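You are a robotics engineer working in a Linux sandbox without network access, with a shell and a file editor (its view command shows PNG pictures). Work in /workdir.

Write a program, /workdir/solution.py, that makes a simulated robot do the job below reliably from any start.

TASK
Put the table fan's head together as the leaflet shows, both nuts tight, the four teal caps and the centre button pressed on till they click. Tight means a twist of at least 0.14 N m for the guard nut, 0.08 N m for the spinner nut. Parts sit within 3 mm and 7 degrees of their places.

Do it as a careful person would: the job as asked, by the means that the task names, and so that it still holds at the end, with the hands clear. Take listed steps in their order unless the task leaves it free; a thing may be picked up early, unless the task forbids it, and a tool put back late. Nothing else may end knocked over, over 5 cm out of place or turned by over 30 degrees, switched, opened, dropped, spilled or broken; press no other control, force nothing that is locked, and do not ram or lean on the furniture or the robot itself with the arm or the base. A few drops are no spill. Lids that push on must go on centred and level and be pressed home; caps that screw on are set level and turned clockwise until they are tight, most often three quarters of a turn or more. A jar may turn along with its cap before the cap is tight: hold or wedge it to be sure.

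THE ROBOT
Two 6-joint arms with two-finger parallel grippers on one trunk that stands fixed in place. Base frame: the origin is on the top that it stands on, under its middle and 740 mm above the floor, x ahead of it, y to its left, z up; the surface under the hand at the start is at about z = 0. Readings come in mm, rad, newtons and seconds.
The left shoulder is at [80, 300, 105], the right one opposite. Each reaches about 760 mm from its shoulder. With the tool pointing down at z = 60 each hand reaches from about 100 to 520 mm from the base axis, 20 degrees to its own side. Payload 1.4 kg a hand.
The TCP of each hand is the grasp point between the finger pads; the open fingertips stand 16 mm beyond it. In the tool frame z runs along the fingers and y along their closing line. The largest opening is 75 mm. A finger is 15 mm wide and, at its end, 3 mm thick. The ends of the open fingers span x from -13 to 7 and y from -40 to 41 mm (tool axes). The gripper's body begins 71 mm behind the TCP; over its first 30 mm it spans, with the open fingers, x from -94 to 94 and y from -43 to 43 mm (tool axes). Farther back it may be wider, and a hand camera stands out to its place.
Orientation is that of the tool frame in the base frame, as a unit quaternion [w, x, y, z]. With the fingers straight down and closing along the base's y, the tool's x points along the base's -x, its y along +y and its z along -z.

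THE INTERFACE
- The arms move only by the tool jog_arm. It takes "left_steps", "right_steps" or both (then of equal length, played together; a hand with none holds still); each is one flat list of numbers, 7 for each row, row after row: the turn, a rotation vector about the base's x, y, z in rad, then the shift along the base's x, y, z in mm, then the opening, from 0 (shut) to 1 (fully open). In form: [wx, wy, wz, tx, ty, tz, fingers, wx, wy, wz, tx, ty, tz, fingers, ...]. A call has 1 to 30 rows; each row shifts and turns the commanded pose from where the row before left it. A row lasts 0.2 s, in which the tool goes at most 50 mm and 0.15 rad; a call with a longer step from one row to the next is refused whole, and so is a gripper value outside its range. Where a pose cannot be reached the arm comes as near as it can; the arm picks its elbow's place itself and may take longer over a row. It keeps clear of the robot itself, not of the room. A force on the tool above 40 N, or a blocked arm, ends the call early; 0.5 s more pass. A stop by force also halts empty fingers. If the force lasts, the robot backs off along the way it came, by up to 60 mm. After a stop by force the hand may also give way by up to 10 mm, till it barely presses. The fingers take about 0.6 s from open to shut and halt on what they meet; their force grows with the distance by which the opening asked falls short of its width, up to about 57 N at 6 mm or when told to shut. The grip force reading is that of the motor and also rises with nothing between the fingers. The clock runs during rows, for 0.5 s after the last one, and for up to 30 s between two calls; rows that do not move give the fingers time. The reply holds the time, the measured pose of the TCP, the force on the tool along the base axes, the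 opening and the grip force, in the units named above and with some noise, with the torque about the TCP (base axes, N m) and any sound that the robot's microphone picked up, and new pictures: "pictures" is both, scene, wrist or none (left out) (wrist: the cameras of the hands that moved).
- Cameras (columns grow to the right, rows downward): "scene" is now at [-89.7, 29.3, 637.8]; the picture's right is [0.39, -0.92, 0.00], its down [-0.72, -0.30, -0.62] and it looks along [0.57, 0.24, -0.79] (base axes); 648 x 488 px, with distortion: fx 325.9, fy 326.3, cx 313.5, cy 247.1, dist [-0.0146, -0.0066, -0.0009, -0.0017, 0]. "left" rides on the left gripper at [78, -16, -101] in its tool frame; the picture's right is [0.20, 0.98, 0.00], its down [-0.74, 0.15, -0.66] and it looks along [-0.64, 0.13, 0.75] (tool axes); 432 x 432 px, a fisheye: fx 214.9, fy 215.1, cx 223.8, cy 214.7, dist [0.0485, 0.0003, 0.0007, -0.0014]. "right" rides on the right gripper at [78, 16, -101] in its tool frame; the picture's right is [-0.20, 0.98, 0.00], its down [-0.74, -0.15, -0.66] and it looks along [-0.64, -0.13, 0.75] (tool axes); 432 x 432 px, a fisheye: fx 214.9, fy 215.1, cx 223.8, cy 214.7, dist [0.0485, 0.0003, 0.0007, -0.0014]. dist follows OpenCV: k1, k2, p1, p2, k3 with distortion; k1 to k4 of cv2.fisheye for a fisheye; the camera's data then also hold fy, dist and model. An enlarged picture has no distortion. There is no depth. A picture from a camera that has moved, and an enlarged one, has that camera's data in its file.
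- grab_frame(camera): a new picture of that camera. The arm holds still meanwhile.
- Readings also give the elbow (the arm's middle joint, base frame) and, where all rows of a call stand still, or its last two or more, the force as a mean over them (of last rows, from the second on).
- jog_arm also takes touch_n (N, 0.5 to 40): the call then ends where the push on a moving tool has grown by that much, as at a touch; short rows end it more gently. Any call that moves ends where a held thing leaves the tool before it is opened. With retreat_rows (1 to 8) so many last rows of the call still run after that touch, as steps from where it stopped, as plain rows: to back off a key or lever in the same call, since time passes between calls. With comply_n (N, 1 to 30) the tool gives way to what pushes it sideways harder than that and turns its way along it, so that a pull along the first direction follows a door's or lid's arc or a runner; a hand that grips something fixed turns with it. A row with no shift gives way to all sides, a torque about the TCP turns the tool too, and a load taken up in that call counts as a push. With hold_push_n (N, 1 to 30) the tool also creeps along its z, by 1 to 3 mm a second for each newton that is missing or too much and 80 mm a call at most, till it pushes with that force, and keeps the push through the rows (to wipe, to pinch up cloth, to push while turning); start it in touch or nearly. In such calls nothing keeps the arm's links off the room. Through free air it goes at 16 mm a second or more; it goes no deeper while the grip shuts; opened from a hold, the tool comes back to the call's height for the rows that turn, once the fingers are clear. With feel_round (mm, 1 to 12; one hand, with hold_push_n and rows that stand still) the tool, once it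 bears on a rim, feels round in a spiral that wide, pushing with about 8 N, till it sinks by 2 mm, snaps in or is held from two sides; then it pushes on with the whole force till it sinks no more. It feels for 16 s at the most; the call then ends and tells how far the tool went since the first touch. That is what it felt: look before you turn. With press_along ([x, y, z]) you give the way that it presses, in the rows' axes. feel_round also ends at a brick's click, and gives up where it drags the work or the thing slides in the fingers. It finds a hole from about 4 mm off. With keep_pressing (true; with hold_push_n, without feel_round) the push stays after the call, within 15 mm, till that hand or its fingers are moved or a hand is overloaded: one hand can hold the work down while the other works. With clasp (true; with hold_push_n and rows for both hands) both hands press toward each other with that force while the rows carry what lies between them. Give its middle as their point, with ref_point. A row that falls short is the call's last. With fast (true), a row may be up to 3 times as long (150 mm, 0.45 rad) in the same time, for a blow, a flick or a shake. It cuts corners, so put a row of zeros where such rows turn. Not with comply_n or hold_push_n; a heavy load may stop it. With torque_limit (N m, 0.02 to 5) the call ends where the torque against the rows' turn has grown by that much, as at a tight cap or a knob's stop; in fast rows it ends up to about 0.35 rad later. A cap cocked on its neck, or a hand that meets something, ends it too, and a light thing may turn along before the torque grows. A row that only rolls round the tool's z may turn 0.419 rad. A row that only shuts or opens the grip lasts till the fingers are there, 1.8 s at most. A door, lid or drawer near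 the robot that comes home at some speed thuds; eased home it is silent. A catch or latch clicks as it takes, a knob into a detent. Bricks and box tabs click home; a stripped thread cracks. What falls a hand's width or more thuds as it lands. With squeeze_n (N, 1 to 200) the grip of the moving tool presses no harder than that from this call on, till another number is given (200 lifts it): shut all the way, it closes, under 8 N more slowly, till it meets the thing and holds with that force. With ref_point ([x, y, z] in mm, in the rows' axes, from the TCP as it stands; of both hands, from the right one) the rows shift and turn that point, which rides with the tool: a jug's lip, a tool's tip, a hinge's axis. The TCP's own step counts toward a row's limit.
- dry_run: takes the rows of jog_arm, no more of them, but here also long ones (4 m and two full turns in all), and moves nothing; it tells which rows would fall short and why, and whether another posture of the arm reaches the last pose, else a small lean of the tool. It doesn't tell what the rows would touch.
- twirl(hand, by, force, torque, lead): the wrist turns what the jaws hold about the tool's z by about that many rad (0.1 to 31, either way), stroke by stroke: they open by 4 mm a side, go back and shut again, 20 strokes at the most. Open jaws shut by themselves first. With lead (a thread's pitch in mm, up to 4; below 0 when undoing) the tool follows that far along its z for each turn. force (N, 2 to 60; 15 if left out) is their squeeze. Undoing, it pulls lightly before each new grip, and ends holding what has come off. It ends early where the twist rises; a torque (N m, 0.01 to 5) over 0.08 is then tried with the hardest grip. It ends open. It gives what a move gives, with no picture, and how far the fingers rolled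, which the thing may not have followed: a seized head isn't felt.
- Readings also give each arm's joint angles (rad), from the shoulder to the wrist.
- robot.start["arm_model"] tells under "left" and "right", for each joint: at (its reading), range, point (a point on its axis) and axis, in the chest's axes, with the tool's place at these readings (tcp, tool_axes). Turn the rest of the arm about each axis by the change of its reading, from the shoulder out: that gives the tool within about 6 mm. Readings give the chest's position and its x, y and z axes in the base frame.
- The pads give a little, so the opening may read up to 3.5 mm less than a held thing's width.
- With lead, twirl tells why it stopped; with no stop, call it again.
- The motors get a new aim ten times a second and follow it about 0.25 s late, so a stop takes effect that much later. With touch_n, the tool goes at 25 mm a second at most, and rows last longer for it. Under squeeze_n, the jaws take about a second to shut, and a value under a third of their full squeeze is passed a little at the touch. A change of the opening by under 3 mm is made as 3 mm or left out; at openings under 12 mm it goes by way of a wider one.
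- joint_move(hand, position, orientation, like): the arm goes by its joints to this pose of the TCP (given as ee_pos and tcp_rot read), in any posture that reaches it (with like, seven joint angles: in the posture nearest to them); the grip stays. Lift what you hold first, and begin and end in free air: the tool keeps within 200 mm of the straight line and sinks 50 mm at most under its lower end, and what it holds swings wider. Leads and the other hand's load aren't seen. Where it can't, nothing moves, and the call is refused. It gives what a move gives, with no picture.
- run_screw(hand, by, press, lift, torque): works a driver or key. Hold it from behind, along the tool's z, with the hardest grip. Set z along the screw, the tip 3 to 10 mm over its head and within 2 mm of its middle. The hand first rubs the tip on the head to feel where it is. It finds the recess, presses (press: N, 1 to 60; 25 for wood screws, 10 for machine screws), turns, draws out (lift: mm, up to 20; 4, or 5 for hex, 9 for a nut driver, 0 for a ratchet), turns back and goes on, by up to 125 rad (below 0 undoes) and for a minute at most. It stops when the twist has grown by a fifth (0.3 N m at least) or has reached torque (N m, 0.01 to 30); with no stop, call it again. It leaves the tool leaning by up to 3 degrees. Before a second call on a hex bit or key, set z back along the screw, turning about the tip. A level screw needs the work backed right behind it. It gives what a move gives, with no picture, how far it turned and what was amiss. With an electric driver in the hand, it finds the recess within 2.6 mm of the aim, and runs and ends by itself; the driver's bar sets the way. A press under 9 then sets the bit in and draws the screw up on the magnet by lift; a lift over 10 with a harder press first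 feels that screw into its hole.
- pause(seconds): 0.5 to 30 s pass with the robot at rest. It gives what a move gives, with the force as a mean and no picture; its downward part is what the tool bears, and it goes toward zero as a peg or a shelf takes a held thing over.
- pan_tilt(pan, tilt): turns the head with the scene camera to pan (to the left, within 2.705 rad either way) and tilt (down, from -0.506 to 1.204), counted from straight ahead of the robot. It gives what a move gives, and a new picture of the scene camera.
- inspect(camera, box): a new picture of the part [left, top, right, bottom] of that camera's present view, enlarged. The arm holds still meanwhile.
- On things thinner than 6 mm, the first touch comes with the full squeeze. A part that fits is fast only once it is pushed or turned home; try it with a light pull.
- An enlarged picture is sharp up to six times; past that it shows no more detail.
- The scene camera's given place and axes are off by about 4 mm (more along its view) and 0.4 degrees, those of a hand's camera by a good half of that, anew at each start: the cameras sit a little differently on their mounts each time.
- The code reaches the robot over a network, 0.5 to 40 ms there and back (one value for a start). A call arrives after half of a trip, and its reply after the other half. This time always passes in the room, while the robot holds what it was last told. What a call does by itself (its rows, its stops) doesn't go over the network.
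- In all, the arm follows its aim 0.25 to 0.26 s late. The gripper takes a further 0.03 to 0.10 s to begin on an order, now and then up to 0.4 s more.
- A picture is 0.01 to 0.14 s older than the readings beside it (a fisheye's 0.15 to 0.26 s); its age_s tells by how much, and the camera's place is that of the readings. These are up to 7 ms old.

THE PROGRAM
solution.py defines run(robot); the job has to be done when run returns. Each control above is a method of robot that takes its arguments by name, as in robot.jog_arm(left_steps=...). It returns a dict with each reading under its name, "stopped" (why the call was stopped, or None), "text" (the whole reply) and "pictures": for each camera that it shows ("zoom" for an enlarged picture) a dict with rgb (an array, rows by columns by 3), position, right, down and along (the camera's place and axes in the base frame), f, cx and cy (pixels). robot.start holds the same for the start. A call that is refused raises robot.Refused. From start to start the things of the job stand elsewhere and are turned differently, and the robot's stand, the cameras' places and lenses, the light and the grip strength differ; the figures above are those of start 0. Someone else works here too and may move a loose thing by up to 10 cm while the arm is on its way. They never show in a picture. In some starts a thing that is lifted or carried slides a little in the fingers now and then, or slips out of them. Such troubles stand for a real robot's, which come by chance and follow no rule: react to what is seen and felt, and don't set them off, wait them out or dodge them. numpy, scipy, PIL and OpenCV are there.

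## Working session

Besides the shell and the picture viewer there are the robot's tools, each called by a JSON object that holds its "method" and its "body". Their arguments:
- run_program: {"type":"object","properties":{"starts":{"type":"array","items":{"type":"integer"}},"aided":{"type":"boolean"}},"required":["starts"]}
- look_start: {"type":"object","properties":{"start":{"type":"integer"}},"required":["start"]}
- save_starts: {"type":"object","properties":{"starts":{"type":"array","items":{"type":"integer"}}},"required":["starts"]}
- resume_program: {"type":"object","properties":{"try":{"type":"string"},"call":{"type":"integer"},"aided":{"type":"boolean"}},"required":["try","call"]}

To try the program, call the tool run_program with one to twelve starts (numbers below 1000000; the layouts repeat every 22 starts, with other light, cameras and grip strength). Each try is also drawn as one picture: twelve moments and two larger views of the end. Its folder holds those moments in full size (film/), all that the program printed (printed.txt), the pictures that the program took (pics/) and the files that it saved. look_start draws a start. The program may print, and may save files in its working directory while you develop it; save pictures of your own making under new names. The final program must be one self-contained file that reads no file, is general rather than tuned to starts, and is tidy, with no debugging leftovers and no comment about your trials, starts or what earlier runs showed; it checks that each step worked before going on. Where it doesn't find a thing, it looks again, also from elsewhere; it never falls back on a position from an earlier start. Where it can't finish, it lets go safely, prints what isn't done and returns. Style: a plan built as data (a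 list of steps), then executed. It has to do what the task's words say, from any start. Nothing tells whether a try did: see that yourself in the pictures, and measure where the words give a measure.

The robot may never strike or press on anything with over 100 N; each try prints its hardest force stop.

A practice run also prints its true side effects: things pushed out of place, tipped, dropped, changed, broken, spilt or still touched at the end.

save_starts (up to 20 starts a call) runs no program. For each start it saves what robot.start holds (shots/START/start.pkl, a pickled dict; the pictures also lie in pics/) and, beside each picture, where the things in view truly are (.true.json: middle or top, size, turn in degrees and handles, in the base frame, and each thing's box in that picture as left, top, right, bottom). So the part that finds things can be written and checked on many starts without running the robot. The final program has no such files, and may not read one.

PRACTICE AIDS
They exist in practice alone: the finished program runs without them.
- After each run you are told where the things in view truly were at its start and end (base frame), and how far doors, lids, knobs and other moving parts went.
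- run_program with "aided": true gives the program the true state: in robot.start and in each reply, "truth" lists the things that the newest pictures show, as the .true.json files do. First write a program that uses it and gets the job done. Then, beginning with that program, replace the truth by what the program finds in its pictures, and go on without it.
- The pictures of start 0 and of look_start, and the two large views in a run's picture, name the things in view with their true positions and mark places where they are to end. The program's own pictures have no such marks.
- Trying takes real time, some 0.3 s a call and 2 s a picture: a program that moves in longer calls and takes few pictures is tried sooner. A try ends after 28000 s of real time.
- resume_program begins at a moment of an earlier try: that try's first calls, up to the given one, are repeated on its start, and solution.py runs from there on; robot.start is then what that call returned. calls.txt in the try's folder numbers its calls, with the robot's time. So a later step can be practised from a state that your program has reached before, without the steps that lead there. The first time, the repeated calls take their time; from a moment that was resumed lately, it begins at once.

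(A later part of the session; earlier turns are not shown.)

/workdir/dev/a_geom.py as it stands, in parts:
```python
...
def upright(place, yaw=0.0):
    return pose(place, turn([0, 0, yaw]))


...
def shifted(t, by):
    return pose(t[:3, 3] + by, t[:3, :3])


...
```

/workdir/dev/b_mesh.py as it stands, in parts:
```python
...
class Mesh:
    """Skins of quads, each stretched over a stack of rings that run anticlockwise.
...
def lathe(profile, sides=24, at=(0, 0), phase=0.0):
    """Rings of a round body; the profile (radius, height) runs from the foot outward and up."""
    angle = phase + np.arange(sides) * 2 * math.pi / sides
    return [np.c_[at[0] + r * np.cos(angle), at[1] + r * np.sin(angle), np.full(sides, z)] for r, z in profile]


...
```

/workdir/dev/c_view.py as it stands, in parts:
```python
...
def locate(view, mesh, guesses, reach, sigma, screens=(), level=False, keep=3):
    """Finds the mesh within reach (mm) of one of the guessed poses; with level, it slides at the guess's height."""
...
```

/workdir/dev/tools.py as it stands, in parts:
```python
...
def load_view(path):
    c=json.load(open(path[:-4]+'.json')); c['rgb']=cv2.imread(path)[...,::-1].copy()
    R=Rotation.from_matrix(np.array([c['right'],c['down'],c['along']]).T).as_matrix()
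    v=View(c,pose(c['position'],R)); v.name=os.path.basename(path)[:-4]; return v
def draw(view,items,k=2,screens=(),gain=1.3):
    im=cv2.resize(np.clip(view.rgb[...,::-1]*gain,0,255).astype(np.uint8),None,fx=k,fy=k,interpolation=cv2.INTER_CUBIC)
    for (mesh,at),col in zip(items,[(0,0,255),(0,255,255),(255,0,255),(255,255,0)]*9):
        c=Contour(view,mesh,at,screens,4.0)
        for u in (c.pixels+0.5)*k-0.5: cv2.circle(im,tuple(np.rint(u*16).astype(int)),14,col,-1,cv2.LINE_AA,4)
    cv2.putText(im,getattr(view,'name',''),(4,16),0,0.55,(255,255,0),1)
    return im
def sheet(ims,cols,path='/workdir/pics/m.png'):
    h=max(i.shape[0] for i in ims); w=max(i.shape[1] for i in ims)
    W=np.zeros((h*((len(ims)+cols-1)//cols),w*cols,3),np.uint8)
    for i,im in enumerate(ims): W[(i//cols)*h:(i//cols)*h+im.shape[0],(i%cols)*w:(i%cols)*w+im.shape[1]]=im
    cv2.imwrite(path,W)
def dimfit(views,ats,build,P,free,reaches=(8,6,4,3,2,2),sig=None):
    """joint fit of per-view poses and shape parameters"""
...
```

```bash
cd /workdir; cat > dev/f4.py <<'E'
import sys; sys.path.insert(0,'/workdir/dev')
from tools import *
D='/workdir/runs/007_start18/pics/'; S='/workdir/runs/003_start0/pics/'; S6='/workdir/runs/006_start18/pics/'
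ims=[]
def go(files,gs,build,P,fixed,variants=((),),yaws=(0,),show=(0,),reach=14):
    vs=[load_view(f) for f in files]; best=None
    for var in variants:
        b=lambda P:build(P,*var)
        fs=[locate(v,b(P),[shifted(g,(g[:3,3]-v.eye)*k)@upright([0,0,0],y*DEG) for y in yaws for k in(0,.04,-.04)],reach,[10,10,10,.03,.03,.3],keep=5) for v,g in zip(vs,gs)]
        print(var,[round(f.quality,2) for f in fs],end=' ')
        P2,ats=dimfit(vs,[f.at for f in fs],b,P,[k for k in P if k not in fixed],(6,4,3,2,2),sig=[.01]*3+[3000,3000,10])
    for i in show: ims.append(draw(vs[i],[(b(P2),ats[i])],1.1)[:475,:475])
    return P2,ats,vs
def cap(P,n=20): return Mesh(lathe([(0,0),(P['r'],0),(P['r'],14-P['c']),(P['r']-P['d'],14),(0,14)],n),tone=(-1,.5,.5))
go([D+'040_zoom.png',S+'006_zoom.png'],[upright([381,214,11]),upright([386,199,11])],cap,dict(r=7.5,c=1,d=1),[],[(16,),(24,),(20,)],(0,6,12))
def spacer(P,n=20): return Mesh(lathe([(P['h'],0),(7.5,0),(7.5,P['z']),(P['h']+P['c'],P['z']),(P['h'],P['z']-P['d']),(P['h'],0)],n),lathe([(P['p'],-8),(P['p'],0)],n),tone=(-1,-1,-1))
go([D+'034_zoom.png',S+'005_zoom.png'],[upright([535,260,19])]*2,spacer,dict(h=3.3,c=.8,d=.8,z=10,p=6),[],[(16,),(24,),(20,)],(0,6,12))
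def lobed(prof,lobes,n):
    a=np.arange(n)*2*np.pi/n
    return [np.c_[(r-d*(1-np.cos(lobes*a))/2)*np.cos(a),(r-d*(1-np.cos(lobes*a))/2)*np.sin(a),np.full(n,z)] for r,d,z in prof]
def nut(P,l=10,n=40): return Mesh(lobed([(P['h'],0,0),(P['r'],P['d'],0),(P['r'],P['d'],12-P['c']),(P['r']-P['e'],P['d'],12),(P['h'],0,12),(P['h'],0,0)],l,n),tone=(1,.3,1))
go([D+'035_zoom.png',S+'005_zoom.png'],[upright([490,205,11])]*2,nut,dict(h=10.5,r=20,d=2,c=.8,e=.8),[],[(12,48),(10,60),(10,40)],(0,9,18,27),show=(0,))
def spin(P,l=12,n=48): return Mesh(lobed([(0,0,0),(P['r'],P['d'],0),(P['r'],P['d'],P['z1']),(P['r2'],0,P['z1']+.01),(P['r2'],0,P['z2']),(P['r3'],0,17),(0,0,17)],l,n),tone=(1,0,-1))
go([D+'039_zoom.png',S+'006_zoom.png'],[upright([367,167,11]),upright([357,158,11])],spin,dict(r=13,d=1,z1=8,r2=12.3,z2=12,r3=8),[],[(10,40),(14,56),(12,48)],(0,8,15,23))
def button(P,n=24): return Mesh(lathe([(0,0),(6,0),(6,P['z0']),(P['r'],P['z0']),(P['r'],14-P['c']),(P['r']-P['d'],14),(0,14)],n),tone=(1,.5,-1))
go([D+'044_zoom.png',D+'049_zoom.png',S+'006_zoom.png'],[upright([234,277,11])]*2+[upright([228,245,11])],button,dict(r=17,z0=6,c=2,d=2),['r'],[(28,),(32,),(24,)],(0,5,10),show=(1,))
def hub(P,n=24): return Mesh(lathe([(P['h'],0),(P['r'],0),(P['r'],20-P['c']),(P['r']-P['d'],20),(P['h'],20),(P['h'],0)],n),tone=(-1,0,1))
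P,ats,vs=go([S+'005_zoom.png',S6+'034_zoom.png',D+'028_zoom.png',D+'029_zoom.png'],[upright([642,231,11],np.pi)]+[upright([693,269,11],-89*DEG)]+[upright([703,266,22],-89*DEG)]*2,hub,dict(r=15,h=3.2,c=1,d=1),['r'],show=(0,1,2),reach=18)
pickle.dump(ats,open('/tmp/hub.pkl','wb'))
sheet(ims,4)
E
python3 dev/f4.py
```

```text
(16,) [0.93, 0.93] q 0.91 {'r': '7.49±0.08', 'c': '1.08±0.06', 'd': '1.00±0.02'}
(24,) [0.93, 0.9] q 0.93 {'r': '7.52±0.08', 'c': '1.07±0.05', 'd': '1.01±0.02'}
(20,) [0.94, 0.88] q 0.91 {'r': '7.57±0.08', 'c': '1.07±0.06', 'd': '1.02±0.02'}
(16,) [0.96, 0.95] q 0.94 {'h': '3.30±0.04', 'c': '0.83±0.05', 'd': '0.82±0.06', 'z': '10.07±0.07', 'p': '6.08±0.08'}
(24,) [0.97, 0.92] q 0.95 {'h': '3.30±0.04', 'c': '0.82±0.05', 'd': '0.82±0.06', 'z': '10.06±0.07', 'p': '6.07±0.10'}
(20,) [0.98, 0.92] q 0.95 {'h': '3.30±0.04', 'c': '0.83±0.05', 'd': '0.83±0.06', 'z': '10.09±0.07', 'p': '6.09±0.08'}
(12, 48) [0.33, 0.38] q 0.62 {'h': '12.47±0.11', 'r': '22.11±0.19', 'd': '0.91±0.09', 'c': '1.17±0.13', 'e': '0.67±0.06'}
(10, 60) [0.5, 0.58] q 0.88 {'h': '12.93±0.09', 'r': '22.89±0.16', 'd': '1.56±0.05', 'c': '1.07±0.07', 'e': '0.86±0.04'}
(10, 40) [0.51, 0.58] q 0.83 {'h': '12.93±0.09', 'r': '22.92±0.16', 'd': '1.69±0.06', 'c': '1.06±0.08', 'e': '0.83±0.04'}
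(10, 40) [0.65, 0.67] q 0.77 {'r': '13.11±0.09', 'd': '0.97±0.04', 'z1': '8.86±0.07', 'r2': '12.44±0.09', 'z2': '12.94±0.04', 'r3': '8.41±0.06'}
(14, 56) [0.47, 0.59] q 0.73 {'r': '13.25±0.13', 'd': '0.07±0.06', 'z1': '8.78±0.09', 'r2': '12.68±0.11', 'z2': '12.88±0.05', 'r3': '8.58±0.07'}
(12, 48) [0.5, 0.62] q 0.72 {'r': '13.09±0.11', 'd': '0.19±0.06', 'z1': '8.92±0.09', 'r2': '12.51±0.10', 'z2': '12.92±0.05', 'r3': '8.46±0.07'}
(28,) [0.9, 0.93, 0.84] q 0.9 {'z0': '5.42±0.08', 'c': '2.09±0.05', 'd': '2.01±0.02'}
(32,) [0.91, 0.91, 0.83] q 0.9 {'z0': '5.42±0.08', 'c': '2.08±0.05', 'd': '2.01±0.02'}
(24,) [0.91, 0.93, 0.83] q 0.9 {'z0': '5.43±0.08', 'c': '2.09±0.05', 'd': '2.01±0.02'}
() [0.74, 0.71, 0.72, 0.62] q 0.73 {'h': '3.19±0.06', 'c': '0.82±0.05', 'd': '0.84±0.05'}
```

View /workdir/pics/m.png

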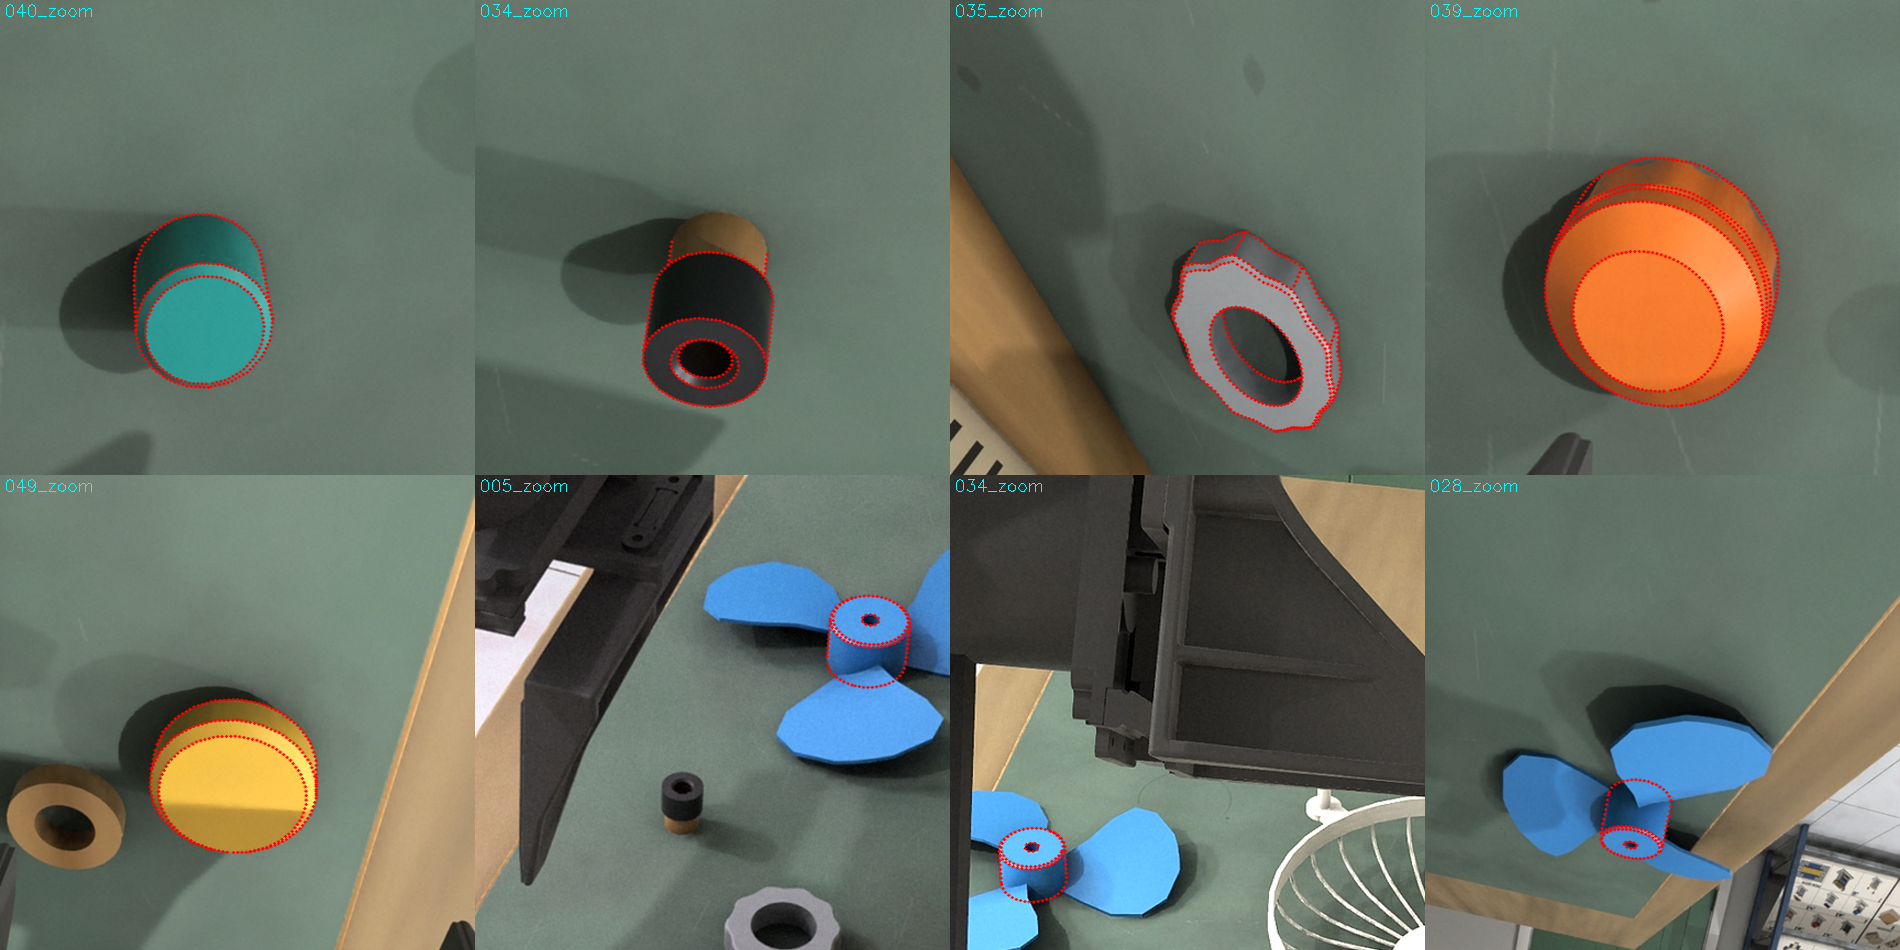

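```bash
cd /workdir; ls; ls dev runs; wc -l dev/*.py; cat dev/a_geom.py dev/b_mesh.py
```

```text
dev
pics
runs
shots
solution.py
start0
dev:
a_geom.py
b_mesh.py
base.py
c_view.py
cal1.py
cal2.py
cal3.py
d_parts.py
e1.py
e2.py
e3.py
f1.py
f2.py
f3.py
f4.py
kin.py
mont.py
reach.py
tools.py

runs:
002_start1
003_start0
004_start0
005_start18
006_start18
007_start18
008_start2
008_start7
   92 dev/a_geom.py
   86 dev/b_mesh.py
   98 dev/base.py
  220 dev/c_view.py
   43 dev/cal1.py
   29 dev/cal2.py
    4 dev/cal3.py
   26 dev/d_parts.py
   27 dev/e1.py
   19 dev/e2.py
   30 dev/e3.py
   18 dev/f1.py
   41 dev/f2.py
   45 dev/f3.py
   30 dev/f4.py
   40 dev/kin.py
   11 dev/mont.py
   18 dev/reach.py
   51 dev/tools.py
  928 total
"""Puts the head of a table fan together with the left arm and its hand camera.

Lengths are in mm and angles in rad; a pose is a 4 x 4 matrix.
"""
import math

import cv2
import numpy as np
from scipy.spatial.transform import Rotation

DEG = math.pi / 180
UP = np.array([0.0, 0.0, 1.0])


# ---------------------------------------------------------------- geometry

def skew(v):
    return np.array([[0, -v[2], v[1]], [v[2], 0, -v[0]], [-v[1], v[0], 0]], float)


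def turn(v):
    """Rotation matrix of a rotation vector."""
    angle = math.sqrt(v[0] ** 2 + v[1] ** 2 + v[2] ** 2)
    if angle < 1e-12:
        return np.eye(3)
    k = skew(v) / angle
    return np.eye(3) + math.sin(angle) * k + (1 - math.cos(angle)) * k @ k


def turn_of(rot):
    """Rotation vector of a rotation matrix."""
    v = np.array([rot[2, 1] - rot[1, 2], rot[0, 2] - rot[2, 0], rot[1, 0] - rot[0, 1]]) / 2
    sin, cos = np.linalg.norm(v), (rot[0, 0] + rot[1, 1] + rot[2, 2] - 1) / 2
    if cos < -0.9:
        return Rotation.from_matrix(rot[:3, :3]).as_rotvec()
    return v if sin < 1e-9 else v * math.atan2(sin, cos) / sin


def pose(place=(0, 0, 0), rot=None):
    out = np.eye(4)
    out[:3, 3] = place
    if rot is not None:
        out[:3, :3] = rot
    return out


def upright(place, yaw=0.0):
    return pose(place, turn([0, 0, yaw]))


def inverse(t):
    return pose(-t[:3, :3].T @ t[:3, 3], t[:3, :3].T)


def carry(t, points):
    return np.asarray(points, float) @ t[:3, :3].T + t[:3, 3]


def nudged(t, step):
    """The pose shifted by step[:3] and turned about its own origin by step[3:], in outer axes."""
    return pose(t[:3, 3] + step[:3], turn(step[3:]) @ t[:3, :3])


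def shifted(t, by):
    return pose(t[:3, 3] + by, t[:3, :3])


def gap(a, b):
    """The step that nudges pose b to pose a."""
    return np.r_[a[:3, 3] - b[:3, 3], turn_of(a[:3, :3] @ b[:3, :3].T)]


def yaw_of(t):
    return math.atan2(t[1, 0] - t[0, 1], t[0, 0] + t[1, 1])


def tilt_of(t):
    return math.acos(min(1.0, t[2, 2]))


def wrap(angle, period=2 * math.pi):
    return (angle + period / 2) % period - period / 2


def heading(angle):
    return np.array([math.cos(angle), math.sin(angle), 0.0])


def leaning(azimuth, lean):
    """Tool axes with a level closing line and the fingers leaning from straight down toward the azimuth."""
    return turn([0, 0, azimuth]) @ turn([0, -lean, 0]) @ np.diag([-1.0, 1.0, -1.0])


# ---------------------------------------------------------------- shapes

class Mesh:
    """Skins of quads, each stretched over a stack of rings that run anticlockwise.

    tone is the way in which the thing's colour mostly differs from what lies behind it.
    """

    def __init__(self, *stacks, tone=(0, 0, 0)):
        self.tone = np.array(tone, float)
        points, quads, edges, count, faces = [], [], [], 0, 0
        for rings in stacks:
            rings = np.asarray(rings, float)
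            m, n = rings.shape[:2]
            at = count + np.arange(m * n).reshape(m, n)
            face = faces + np.arange((m - 1) * n).reshape(m - 1, n)
            after, before = np.roll(at, -1, 1), np.roll(face, 1, 1)
            quads.append(np.stack([at[:-1], after[:-1], after[1:], at[1:]], -1).reshape(-1, 4))
            edges.append(np.stack([at[:-1], at[1:], before, face], -1).reshape(-1, 4))
            edges.append(np.stack([at[1:-1], after[1:-1], face[:-1], face[1:]], -1).reshape(-1, 4))
            if np.allclose(rings[0], rings[-1]):
                edges.append(np.stack([at[0], after[0], face[-1], face[0]], -1))
            points.append(rings.reshape(-1, 3))
            count, faces = count + m * n, faces + face.size
        self.points, self.quads, self.edges = np.vstack(points), np.vstack(quads), np.vstack(edges)
        corner = self.points[self.quads]
        normal = np.cross(corner[:, 2] - corner[:, 0], corner[:, 3] - corner[:, 1])
        self.normals = normal / np.maximum(np.linalg.norm(normal, axis=1, keepdims=True), 1e-9)
        self.sharp = (self.normals[self.edges[:, 2]] * self.normals[self.edges[:, 3]]).sum(1) < 0.85

    def facing(self, eye):
        return ((eye - self.points[self.quads[:, 0]]) * self.normals).sum(1) > 1e-6

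    def contour(self, eye, spacing):
        """Samples on the outlines and creases that face the eye: both ends, the share between, an outline's way out."""
        front = self.facing(eye)
        a, b = front[self.edges[:, 2]], front[self.edges[:, 3]]
        drawn = (a != b) | (a & self.sharp)
        ends = self.edges[drawn, :2]
        out = (self.normals[self.edges[drawn, 2:]].sum(1) * (a != b)[drawn, None])
        ray = self.points[ends] - eye
        ray /= np.linalg.norm(ray, axis=2, keepdims=True)
        run = np.r_[0, np.cumsum(np.linalg.norm(ray[:, 1] - ray[:, 0], axis=1))]
        marks = np.arange(spacing / 2, run[-1], spacing)
        k = np.searchsorted(run, marks) - 1
        return ends[k], (marks - run[k]) / (run[k + 1] - run[k]), out[k]

    def hides(self, eye, points, slack=0.4):
        """Which of the points lie behind this mesh."""
        front = self.facing(eye)
        corner, normal = self.points[self.quads[front]] - eye, self.normals[front]
        ray = (points - eye).astype(np.float32)
        inside = np.ones((len(ray), len(corner)), bool)
        for k in range(4):
            inside &= ray @ np.cross(corner[:, k], corner[:, k - 1]).T.astype(np.float32) >= 0
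        i, j = np.nonzero(inside)
        share = (corner[j, 0] * normal[j]).sum(1) / np.minimum((ray[i] * normal[j]).sum(1), -1e-9)
        hidden = np.zeros(len(ray), bool)
        hidden[i[(1 - share) * np.linalg.norm(ray[i], axis=1) > slack]] = True
        return hidden


def lathe(profile, sides=24, at=(0, 0), phase=0.0):
    """Rings of a round body; the profile (radius, height) runs from the foot outward and up."""
    angle = phase + np.arange(sides) * 2 * math.pi / sides
    return [np.c_[at[0] + r * np.cos(angle), at[1] + r * np.sin(angle), np.full(sides, z)] for r, z in profile]


def square(profile, corner=0.0, steps=1):
    """Rings of a square body with the profile (half width, height) and rounded corners."""
    rings, widest = [], max(half for half, _ in profile)
    for half, z in profile:
        radius = max(0.0, corner - (widest - half))
        angle = np.array([(k + (j / (steps - 1) if steps > 1 else 0.5)) * math.pi / 2
                          for k in range(4) for j in range(steps)])
        sign = np.repeat([[1, 1], [-1, 1], [-1, -1], [1, -1]], steps, 0)
        rings.append(np.c_[sign * (half - radius) + radius * np.c_[np.cos(angle), np.sin(angle)], np.full(len(angle), z)])
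    return rings


def prism(outline, low, high):
    outline = np.asarray(outline, float)
    middle = np.tile(outline.mean(0), (len(outline), 1))
    return [np.c_[ring, np.full(len(ring), z)] for ring, z in ((middle, low), (outline, low), (outline, high), (middle, high))]
```

```bash
cd /workdir; cat dev/c_view.py dev/d_parts.py
```

```text
# ---------------------------------------------------------------- pictures

class View:
    """A picture with its lens and the camera's pose."""

    def __init__(self, picture, camera):
        self.rgb, self.camera = np.asarray(picture["rgb"]), camera
        self.focal = np.array([picture["f"], picture.get("fy", picture["f"])], float)
        self.middle = np.array([picture["cx"], picture["cy"]], float)
        self.fisheye = list(picture["dist"]) if picture.get("model") == "fisheye" else None
        self.size = np.array(self.rgb.shape[1::-1])
        self._slopes, self.edge_maps = None, {}

    @property
    def eye(self):
        return self.camera[:3, 3]

    def pixels(self, points):
        local = (np.asarray(points, float) - self.eye) @ self.camera[:3, :3]
        flat, depth = local[..., :2], local[..., 2:]
        if self.fisheye is None:
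            return self.middle + self.focal * flat / np.maximum(depth, 1e-3)
        off = np.maximum(np.linalg.norm(flat, axis=-1, keepdims=True), 1e-9)
        return self.middle + self.focal * flat / off * self._bent(np.minimum(np.arctan2(off, depth), 1.6))

    def _bent(self, angle):
        return angle * (1 + sum(k * angle ** (2 * i + 2) for i, k in enumerate(self.fisheye)))

    def rays(self, pixels):
        flat = (np.asarray(pixels, float) - self.middle) / self.focal
        off = np.maximum(np.linalg.norm(flat, axis=-1, keepdims=True), 1e-9)
        table = np.linspace(0, 1.6, 400)
        angle = np.arctan(off) if self.fisheye is None else np.interp(off, self._bent(table), table)
        return np.concatenate([flat / off * np.sin(angle), np.cos(angle)], -1) @ self.camera[:3, :3].T

    def on_level(self, pixels, z):
        ray = self.rays(pixels)
        return self.eye + ray * (z - self.eye[2]) / np.minimum(ray[..., 2:], -1e-3)

    def shows(self, pixels, border=3):
        inside = ((pixels >= border) & (pixels <= self.size - 1 - border)).all(-1)
        if self.fisheye is not None:
            inside &= np.linalg.norm(pixels - self.middle, axis=-1) < 1.08 * self.focal[0]
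        return inside

    def scale(self, point):
        """Pixels per mm at the point."""
        ray = point - self.eye
        a = np.cross(ray, self.camera[:3, 1])
        b = np.cross(ray, a)
        u = self.pixels([point, point + a / np.linalg.norm(a), point + b / np.linalg.norm(b)])
        return math.sqrt(abs(np.linalg.det(u[1:] - u[0])))

    @property
    def slopes(self):
        """Slopes of the colours along the columns and the rows, and a gain that lifts those in dark places."""
        if self._slopes is None:
            level = cv2.GaussianBlur(self.rgb.astype(np.float32), (0, 0), 0.9)
            light = cv2.GaussianBlur(level.mean(2), (0, 0), 2.0) + 6
            gain = 25 / (light * np.percentile(light, 60))
            self._slopes = [cv2.Sobel(level, cv2.CV_32F, *order, ksize=3) / 8 for order in ((1, 0), (0, 1))] + [gain]
        return self._slopes


def sample(image, pixels):
    pixels = np.asarray(pixels, np.float32)
    return cv2.remap(image, pixels[..., 0], pixels[..., 1], cv2.INTER_LINEAR)


class Contour:
    """The visible edges of a posed mesh in a view, as samples with their normals in the picture."""

    def __init__(self, view, mesh, at, screens=(), pitch=5.0):
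        eye = carry(inverse(at), view.eye)
        middle = mesh.points.mean(0)
        spacing = pitch / view.scale(carry(at, middle)) / np.linalg.norm(middle - eye)
        ends, share, out = mesh.contour(eye, spacing)
        a, b = mesh.points[ends[:, 0]], mesh.points[ends[:, 1]]
        local = a + (b - a) * share[:, None]
        world = carry(at, local)
        pixels = view.pixels(world)
        keep = view.shows(pixels)
        keep[keep] = ~mesh.hides(eye, local[keep])
        for other, there in screens:
            back = inverse(there)
            keep[keep] = ~other.hides(carry(back, view.eye), carry(back, world[keep]), -1.0)
        along = view.pixels(carry(at, local + (b - a) * 0.01)) - pixels
        along /= np.maximum(np.linalg.norm(along, axis=1, keepdims=True), 1e-12)
        normals = along @ [[0, 1], [-1, 0]]
        outward = np.sign(((view.pixels(carry(at, local + out * 0.01)) - pixels) * normals).sum(1))
        self.ends, self.share, self.local, self.pixels = ends[keep], share[keep], local[keep], pixels[keep]
        self.normals = (normals * np.where(outward < 0, -1, 1)[:, None])[keep]
        self.outline, self.tone = (out.any(1) & mesh.tone.any())[keep], mesh.tone

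    def __len__(self):
        return len(self.pixels)


def edge_strength(across, along):
    """How clear an edge is, 0 to 1, from the squared slopes across and along it."""
    power = np.maximum(across - 2.5 * along, 0)
    return power / (power + 0.06)


def nearest_edges(view, contour, reach):
    """For each sample the offset along its normal to the likeliest edge, and how clear that is."""
    offsets = np.arange(-reach - 0.5, reach + 0.6, 0.5)
    n = contour.normals[:, None]
    spots = contour.pixels[:, None] + n * offsets[:, None]
    gx, gy, gain = (sample(slope, spots) for slope in view.slopes)
    change = gx * n[..., :1] + gy * n[..., 1:]
    across = (change ** 2).sum(-1)
    along = ((gy * n[..., :1] - gx * n[..., 1:]) ** 2).sum(-1)
    peak = (across[:, 1:-1] >= across[:, :-2]) & (across[:, 1:-1] > across[:, 2:])
    fitting = np.where(contour.outline[:, None] & (change @ contour.tone > 0), 0.3, 1.0)
    clear = (edge_strength(across * gain, along * gain) * fitting)[:, 1:-1] * peak
    best = np.argmax(clear * np.exp(-(offsets[1:-1] / reach) ** 2), 1)
    row = np.arange(len(best))
    before, top, after = (np.sqrt(across[row, best + k]) for k in range(3))
    fine = np.clip(0.5 * (before - after) / np.minimum(before - 2 * top + after, -1e-9), -0.5, 0.5)
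    return offsets[best + 1] + 0.5 * fine, clear[row, best]


def best_shift(view, contour, reach):
    """The shift of the contour in the picture, within reach, that lays it on the most edges, and its score."""
    step = max(1, int(round(reach / 14)))
    span, margin = int(reach // step), 14 * step + 8
    key = (step, tuple(contour.tone))
    if key not in view.edge_maps:
        gx, gy, gain = view.slopes
        xx, xy, yy = ((a * b).sum(-1) * gain for a, b in ((gx, gx), (gx, gy), (gy, gy)))
        tx, ty = gx @ contour.tone, gy @ contour.tone
        maps = {}
        for kind in range(12):
            c, s = math.cos(kind * math.pi / 12), math.sin(kind * math.pi / 12)
            across = c * c * xx + 2 * c * s * xy + s * s * yy
            clear = edge_strength(across, xx + yy - across)
            rising = c * tx + s * ty > 0
            for name, share in (((kind, False), 1.0), ((kind, True), 1 - 0.7 * rising), ((kind + 12, True), 0.3 + 0.7 * rising)):
                wide = cv2.dilate((clear * share).astype(np.float32), np.ones((step | 1, step | 1), np.uint8))
                maps[name] = np.pad(cv2.GaussianBlur(wide, (0, 0), 0.6 * step), margin)
            maps[kind + 12, False] = maps[kind, False]
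        view.edge_maps[key] = maps
    kinds = np.rint(np.arctan2(contour.normals[:, 1], contour.normals[:, 0]) * 12 / math.pi).astype(int) % 24
    corners = np.rint(contour.pixels).astype(int) + margin - span * step
    wide = 2 * span * step + 1
    score = np.zeros((2 * span + 1,) * 2, np.float32)
    for kind, outline, (x, y) in zip(kinds, contour.outline, corners):
        score += view.edge_maps[key][kind, bool(outline)][y:y + wide:step, x:x + wide:step]
    y, x = np.unravel_index(np.argmax(score), score.shape)
    return np.array([x - span, y - span]) * step, score[y, x] / (len(contour) + 10)


class Fit:
    """A pose found in pictures: its information matrix and the share of the contour that lies on edges."""

    def __init__(self, at, information, quality, count):
        self.at, self.information, self.quality, self.count = at, information, quality, count


def refine(views, mesh, at, prior, sigma, screens=(), reaches=(6, 4, 2.5, 2)):
    """Lays the mesh on the edges of the views; sigma says how far the pose may lie from the prior one."""
    stiff = np.diag(1 / np.asarray(sigma, float) ** 2)
    information, quality, count = np.zeros((6, 6)), 0.0, 0
    for reach in reaches:
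        found = []
        for view in views:
            contour = Contour(view, mesh, at, screens)
            if len(contour) > 3:
                offset, clear = nearest_edges(view, contour, reach)
                found.append((view, contour, (contour.pixels * contour.normals).sum(1) + offset, clear))
        if not found:
            break
        clear = np.concatenate([f[3] for f in found])

        def misses(t):
            return np.concatenate([(v.pixels(carry(t, c.local)) * c.normals).sum(1) - aim for v, c, aim, _ in found])

        miss = misses(at)
        tiny = np.diag([1e-2] * 3 + [1e-4] * 3)
        slope = np.stack([(misses(nudged(at, d)) - miss) / d.max() for d in tiny], 1)
        for width in (1.0, 0.7, 0.5, 0.4):
            weight = clear / (1 + (miss / (width * reach)) ** 2) ** 2
            information = slope.T @ (slope * weight[:, None]) / 4
            step = np.linalg.solve(information + stiff, stiff @ gap(prior, at) - slope.T @ (weight * miss) / 4)
            at = nudged(at, step)
            miss = misses(at)
        quality, count = float(np.mean((clear > 0.25) & (np.abs(miss) < 1.2))), len(miss)
    return Fit(at, information, quality, count)


def slide(view, mesh, at, reach, screens, level):
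    """The pose moved across the view, by up to reach pixels, onto the most edges, and its score."""
    contour = Contour(view, mesh, at, screens, 7.0)
    if len(contour) < 8:
        return at, 0.0
    shift, score = best_shift(view, contour, reach)
    point = carry(at, contour.local.mean(0))
    pixel = view.pixels(point) + shift
    if level:
        return shifted(at, view.on_level(pixel, point[2]) - point), score
    ray = (point - view.eye) / np.linalg.norm(point - view.eye)
    swing = turn(np.cross(ray, view.rays(pixel)))
    return pose(view.eye - swing @ view.eye, swing) @ at, score


def locate(view, mesh, guesses, reach, sigma, screens=(), level=False, keep=3):
    """Finds the mesh within reach (mm) of one of the guessed poses; with level, it slides at the guess's height."""
    span = int(np.clip(reach * view.scale(carry(guesses[0], mesh.points.mean(0))), 3, 110))
    starts = []
    for guess in guesses:
        at, score = slide(view, mesh, guess, span, screens, level)
        if span > 24:
            at, score = slide(view, mesh, at, 22, screens, level)
        starts.append((score, at, guess))
    starts.sort(key=lambda start: -start[0])
    fits = [refine([view], mesh, at, guess, sigma, screens, (8, 6, 4, 3, 2)) for _, at, guess in starts[:keep]]
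    return max(fits, key=lambda fit: fit.quality)


# ---------------------------------------------------------------- the parts, each about the middle of its foot

WHITE = (1, 1, 1)
PIN_CIRCLE = 91.0
PIN_PLACES = [PIN_CIRCLE * heading((k + 0.5) * math.pi / 2) for k in range(4)]


def housing_mesh():
    body = square([(0, 0), (32, 0), (32, 59)], 11.7, 4) + square([(29.5, 62), (0, 62)], 11.5, 4)
    return Mesh(body, square([(12, 62), (12, 64.5), (0, 64.5)]), lathe([(10, 64.5), (10, 77), (0, 77)]),
                lathe([(3, 77), (3, 114), (2, 115), (0, 115)], 16), square([(44.5, 0), (44.5, 30), (32.3, 30), (32.3, 0)]))


def rear_guard_mesh():
    rim = lathe([(27, 0), (27, 3)])
    hole = [np.c_[12.4 * ring[:, :2] / np.abs(ring[:, :2]).max(1, keepdims=True), ring[:, 2]] for ring in rim]
    pins = [lathe([(0, 31), (8, 31), (8, 34), (3, 34), (3, 47), (2, 48), (0, 48)], 16, at) for at in PIN_PLACES]
    return Mesh(lathe([(79, 24), (81, 24), (81, 34), (79, 34), (79, 24)], 32), [hole[0], *rim, hole[1], hole[0]], *pins, tone=WHITE)


def front_guard_mesh():
    hub = lathe([(6.2, 33), (22, 33), (22, 41), (21, 42), (7.2, 42), (6.2, 41), (6.2, 33)])
    eyes = [lathe([(3.4, 0), (8, 0), (8, 3), (3.4, 3), (3.4, 0)], 16, at) for at in PIN_PLACES]
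    return Mesh(lathe([(79, 0), (81, 0), (81, 10), (79, 10), (79, 0)], 32), hub, *eyes, tone=WHITE)
```

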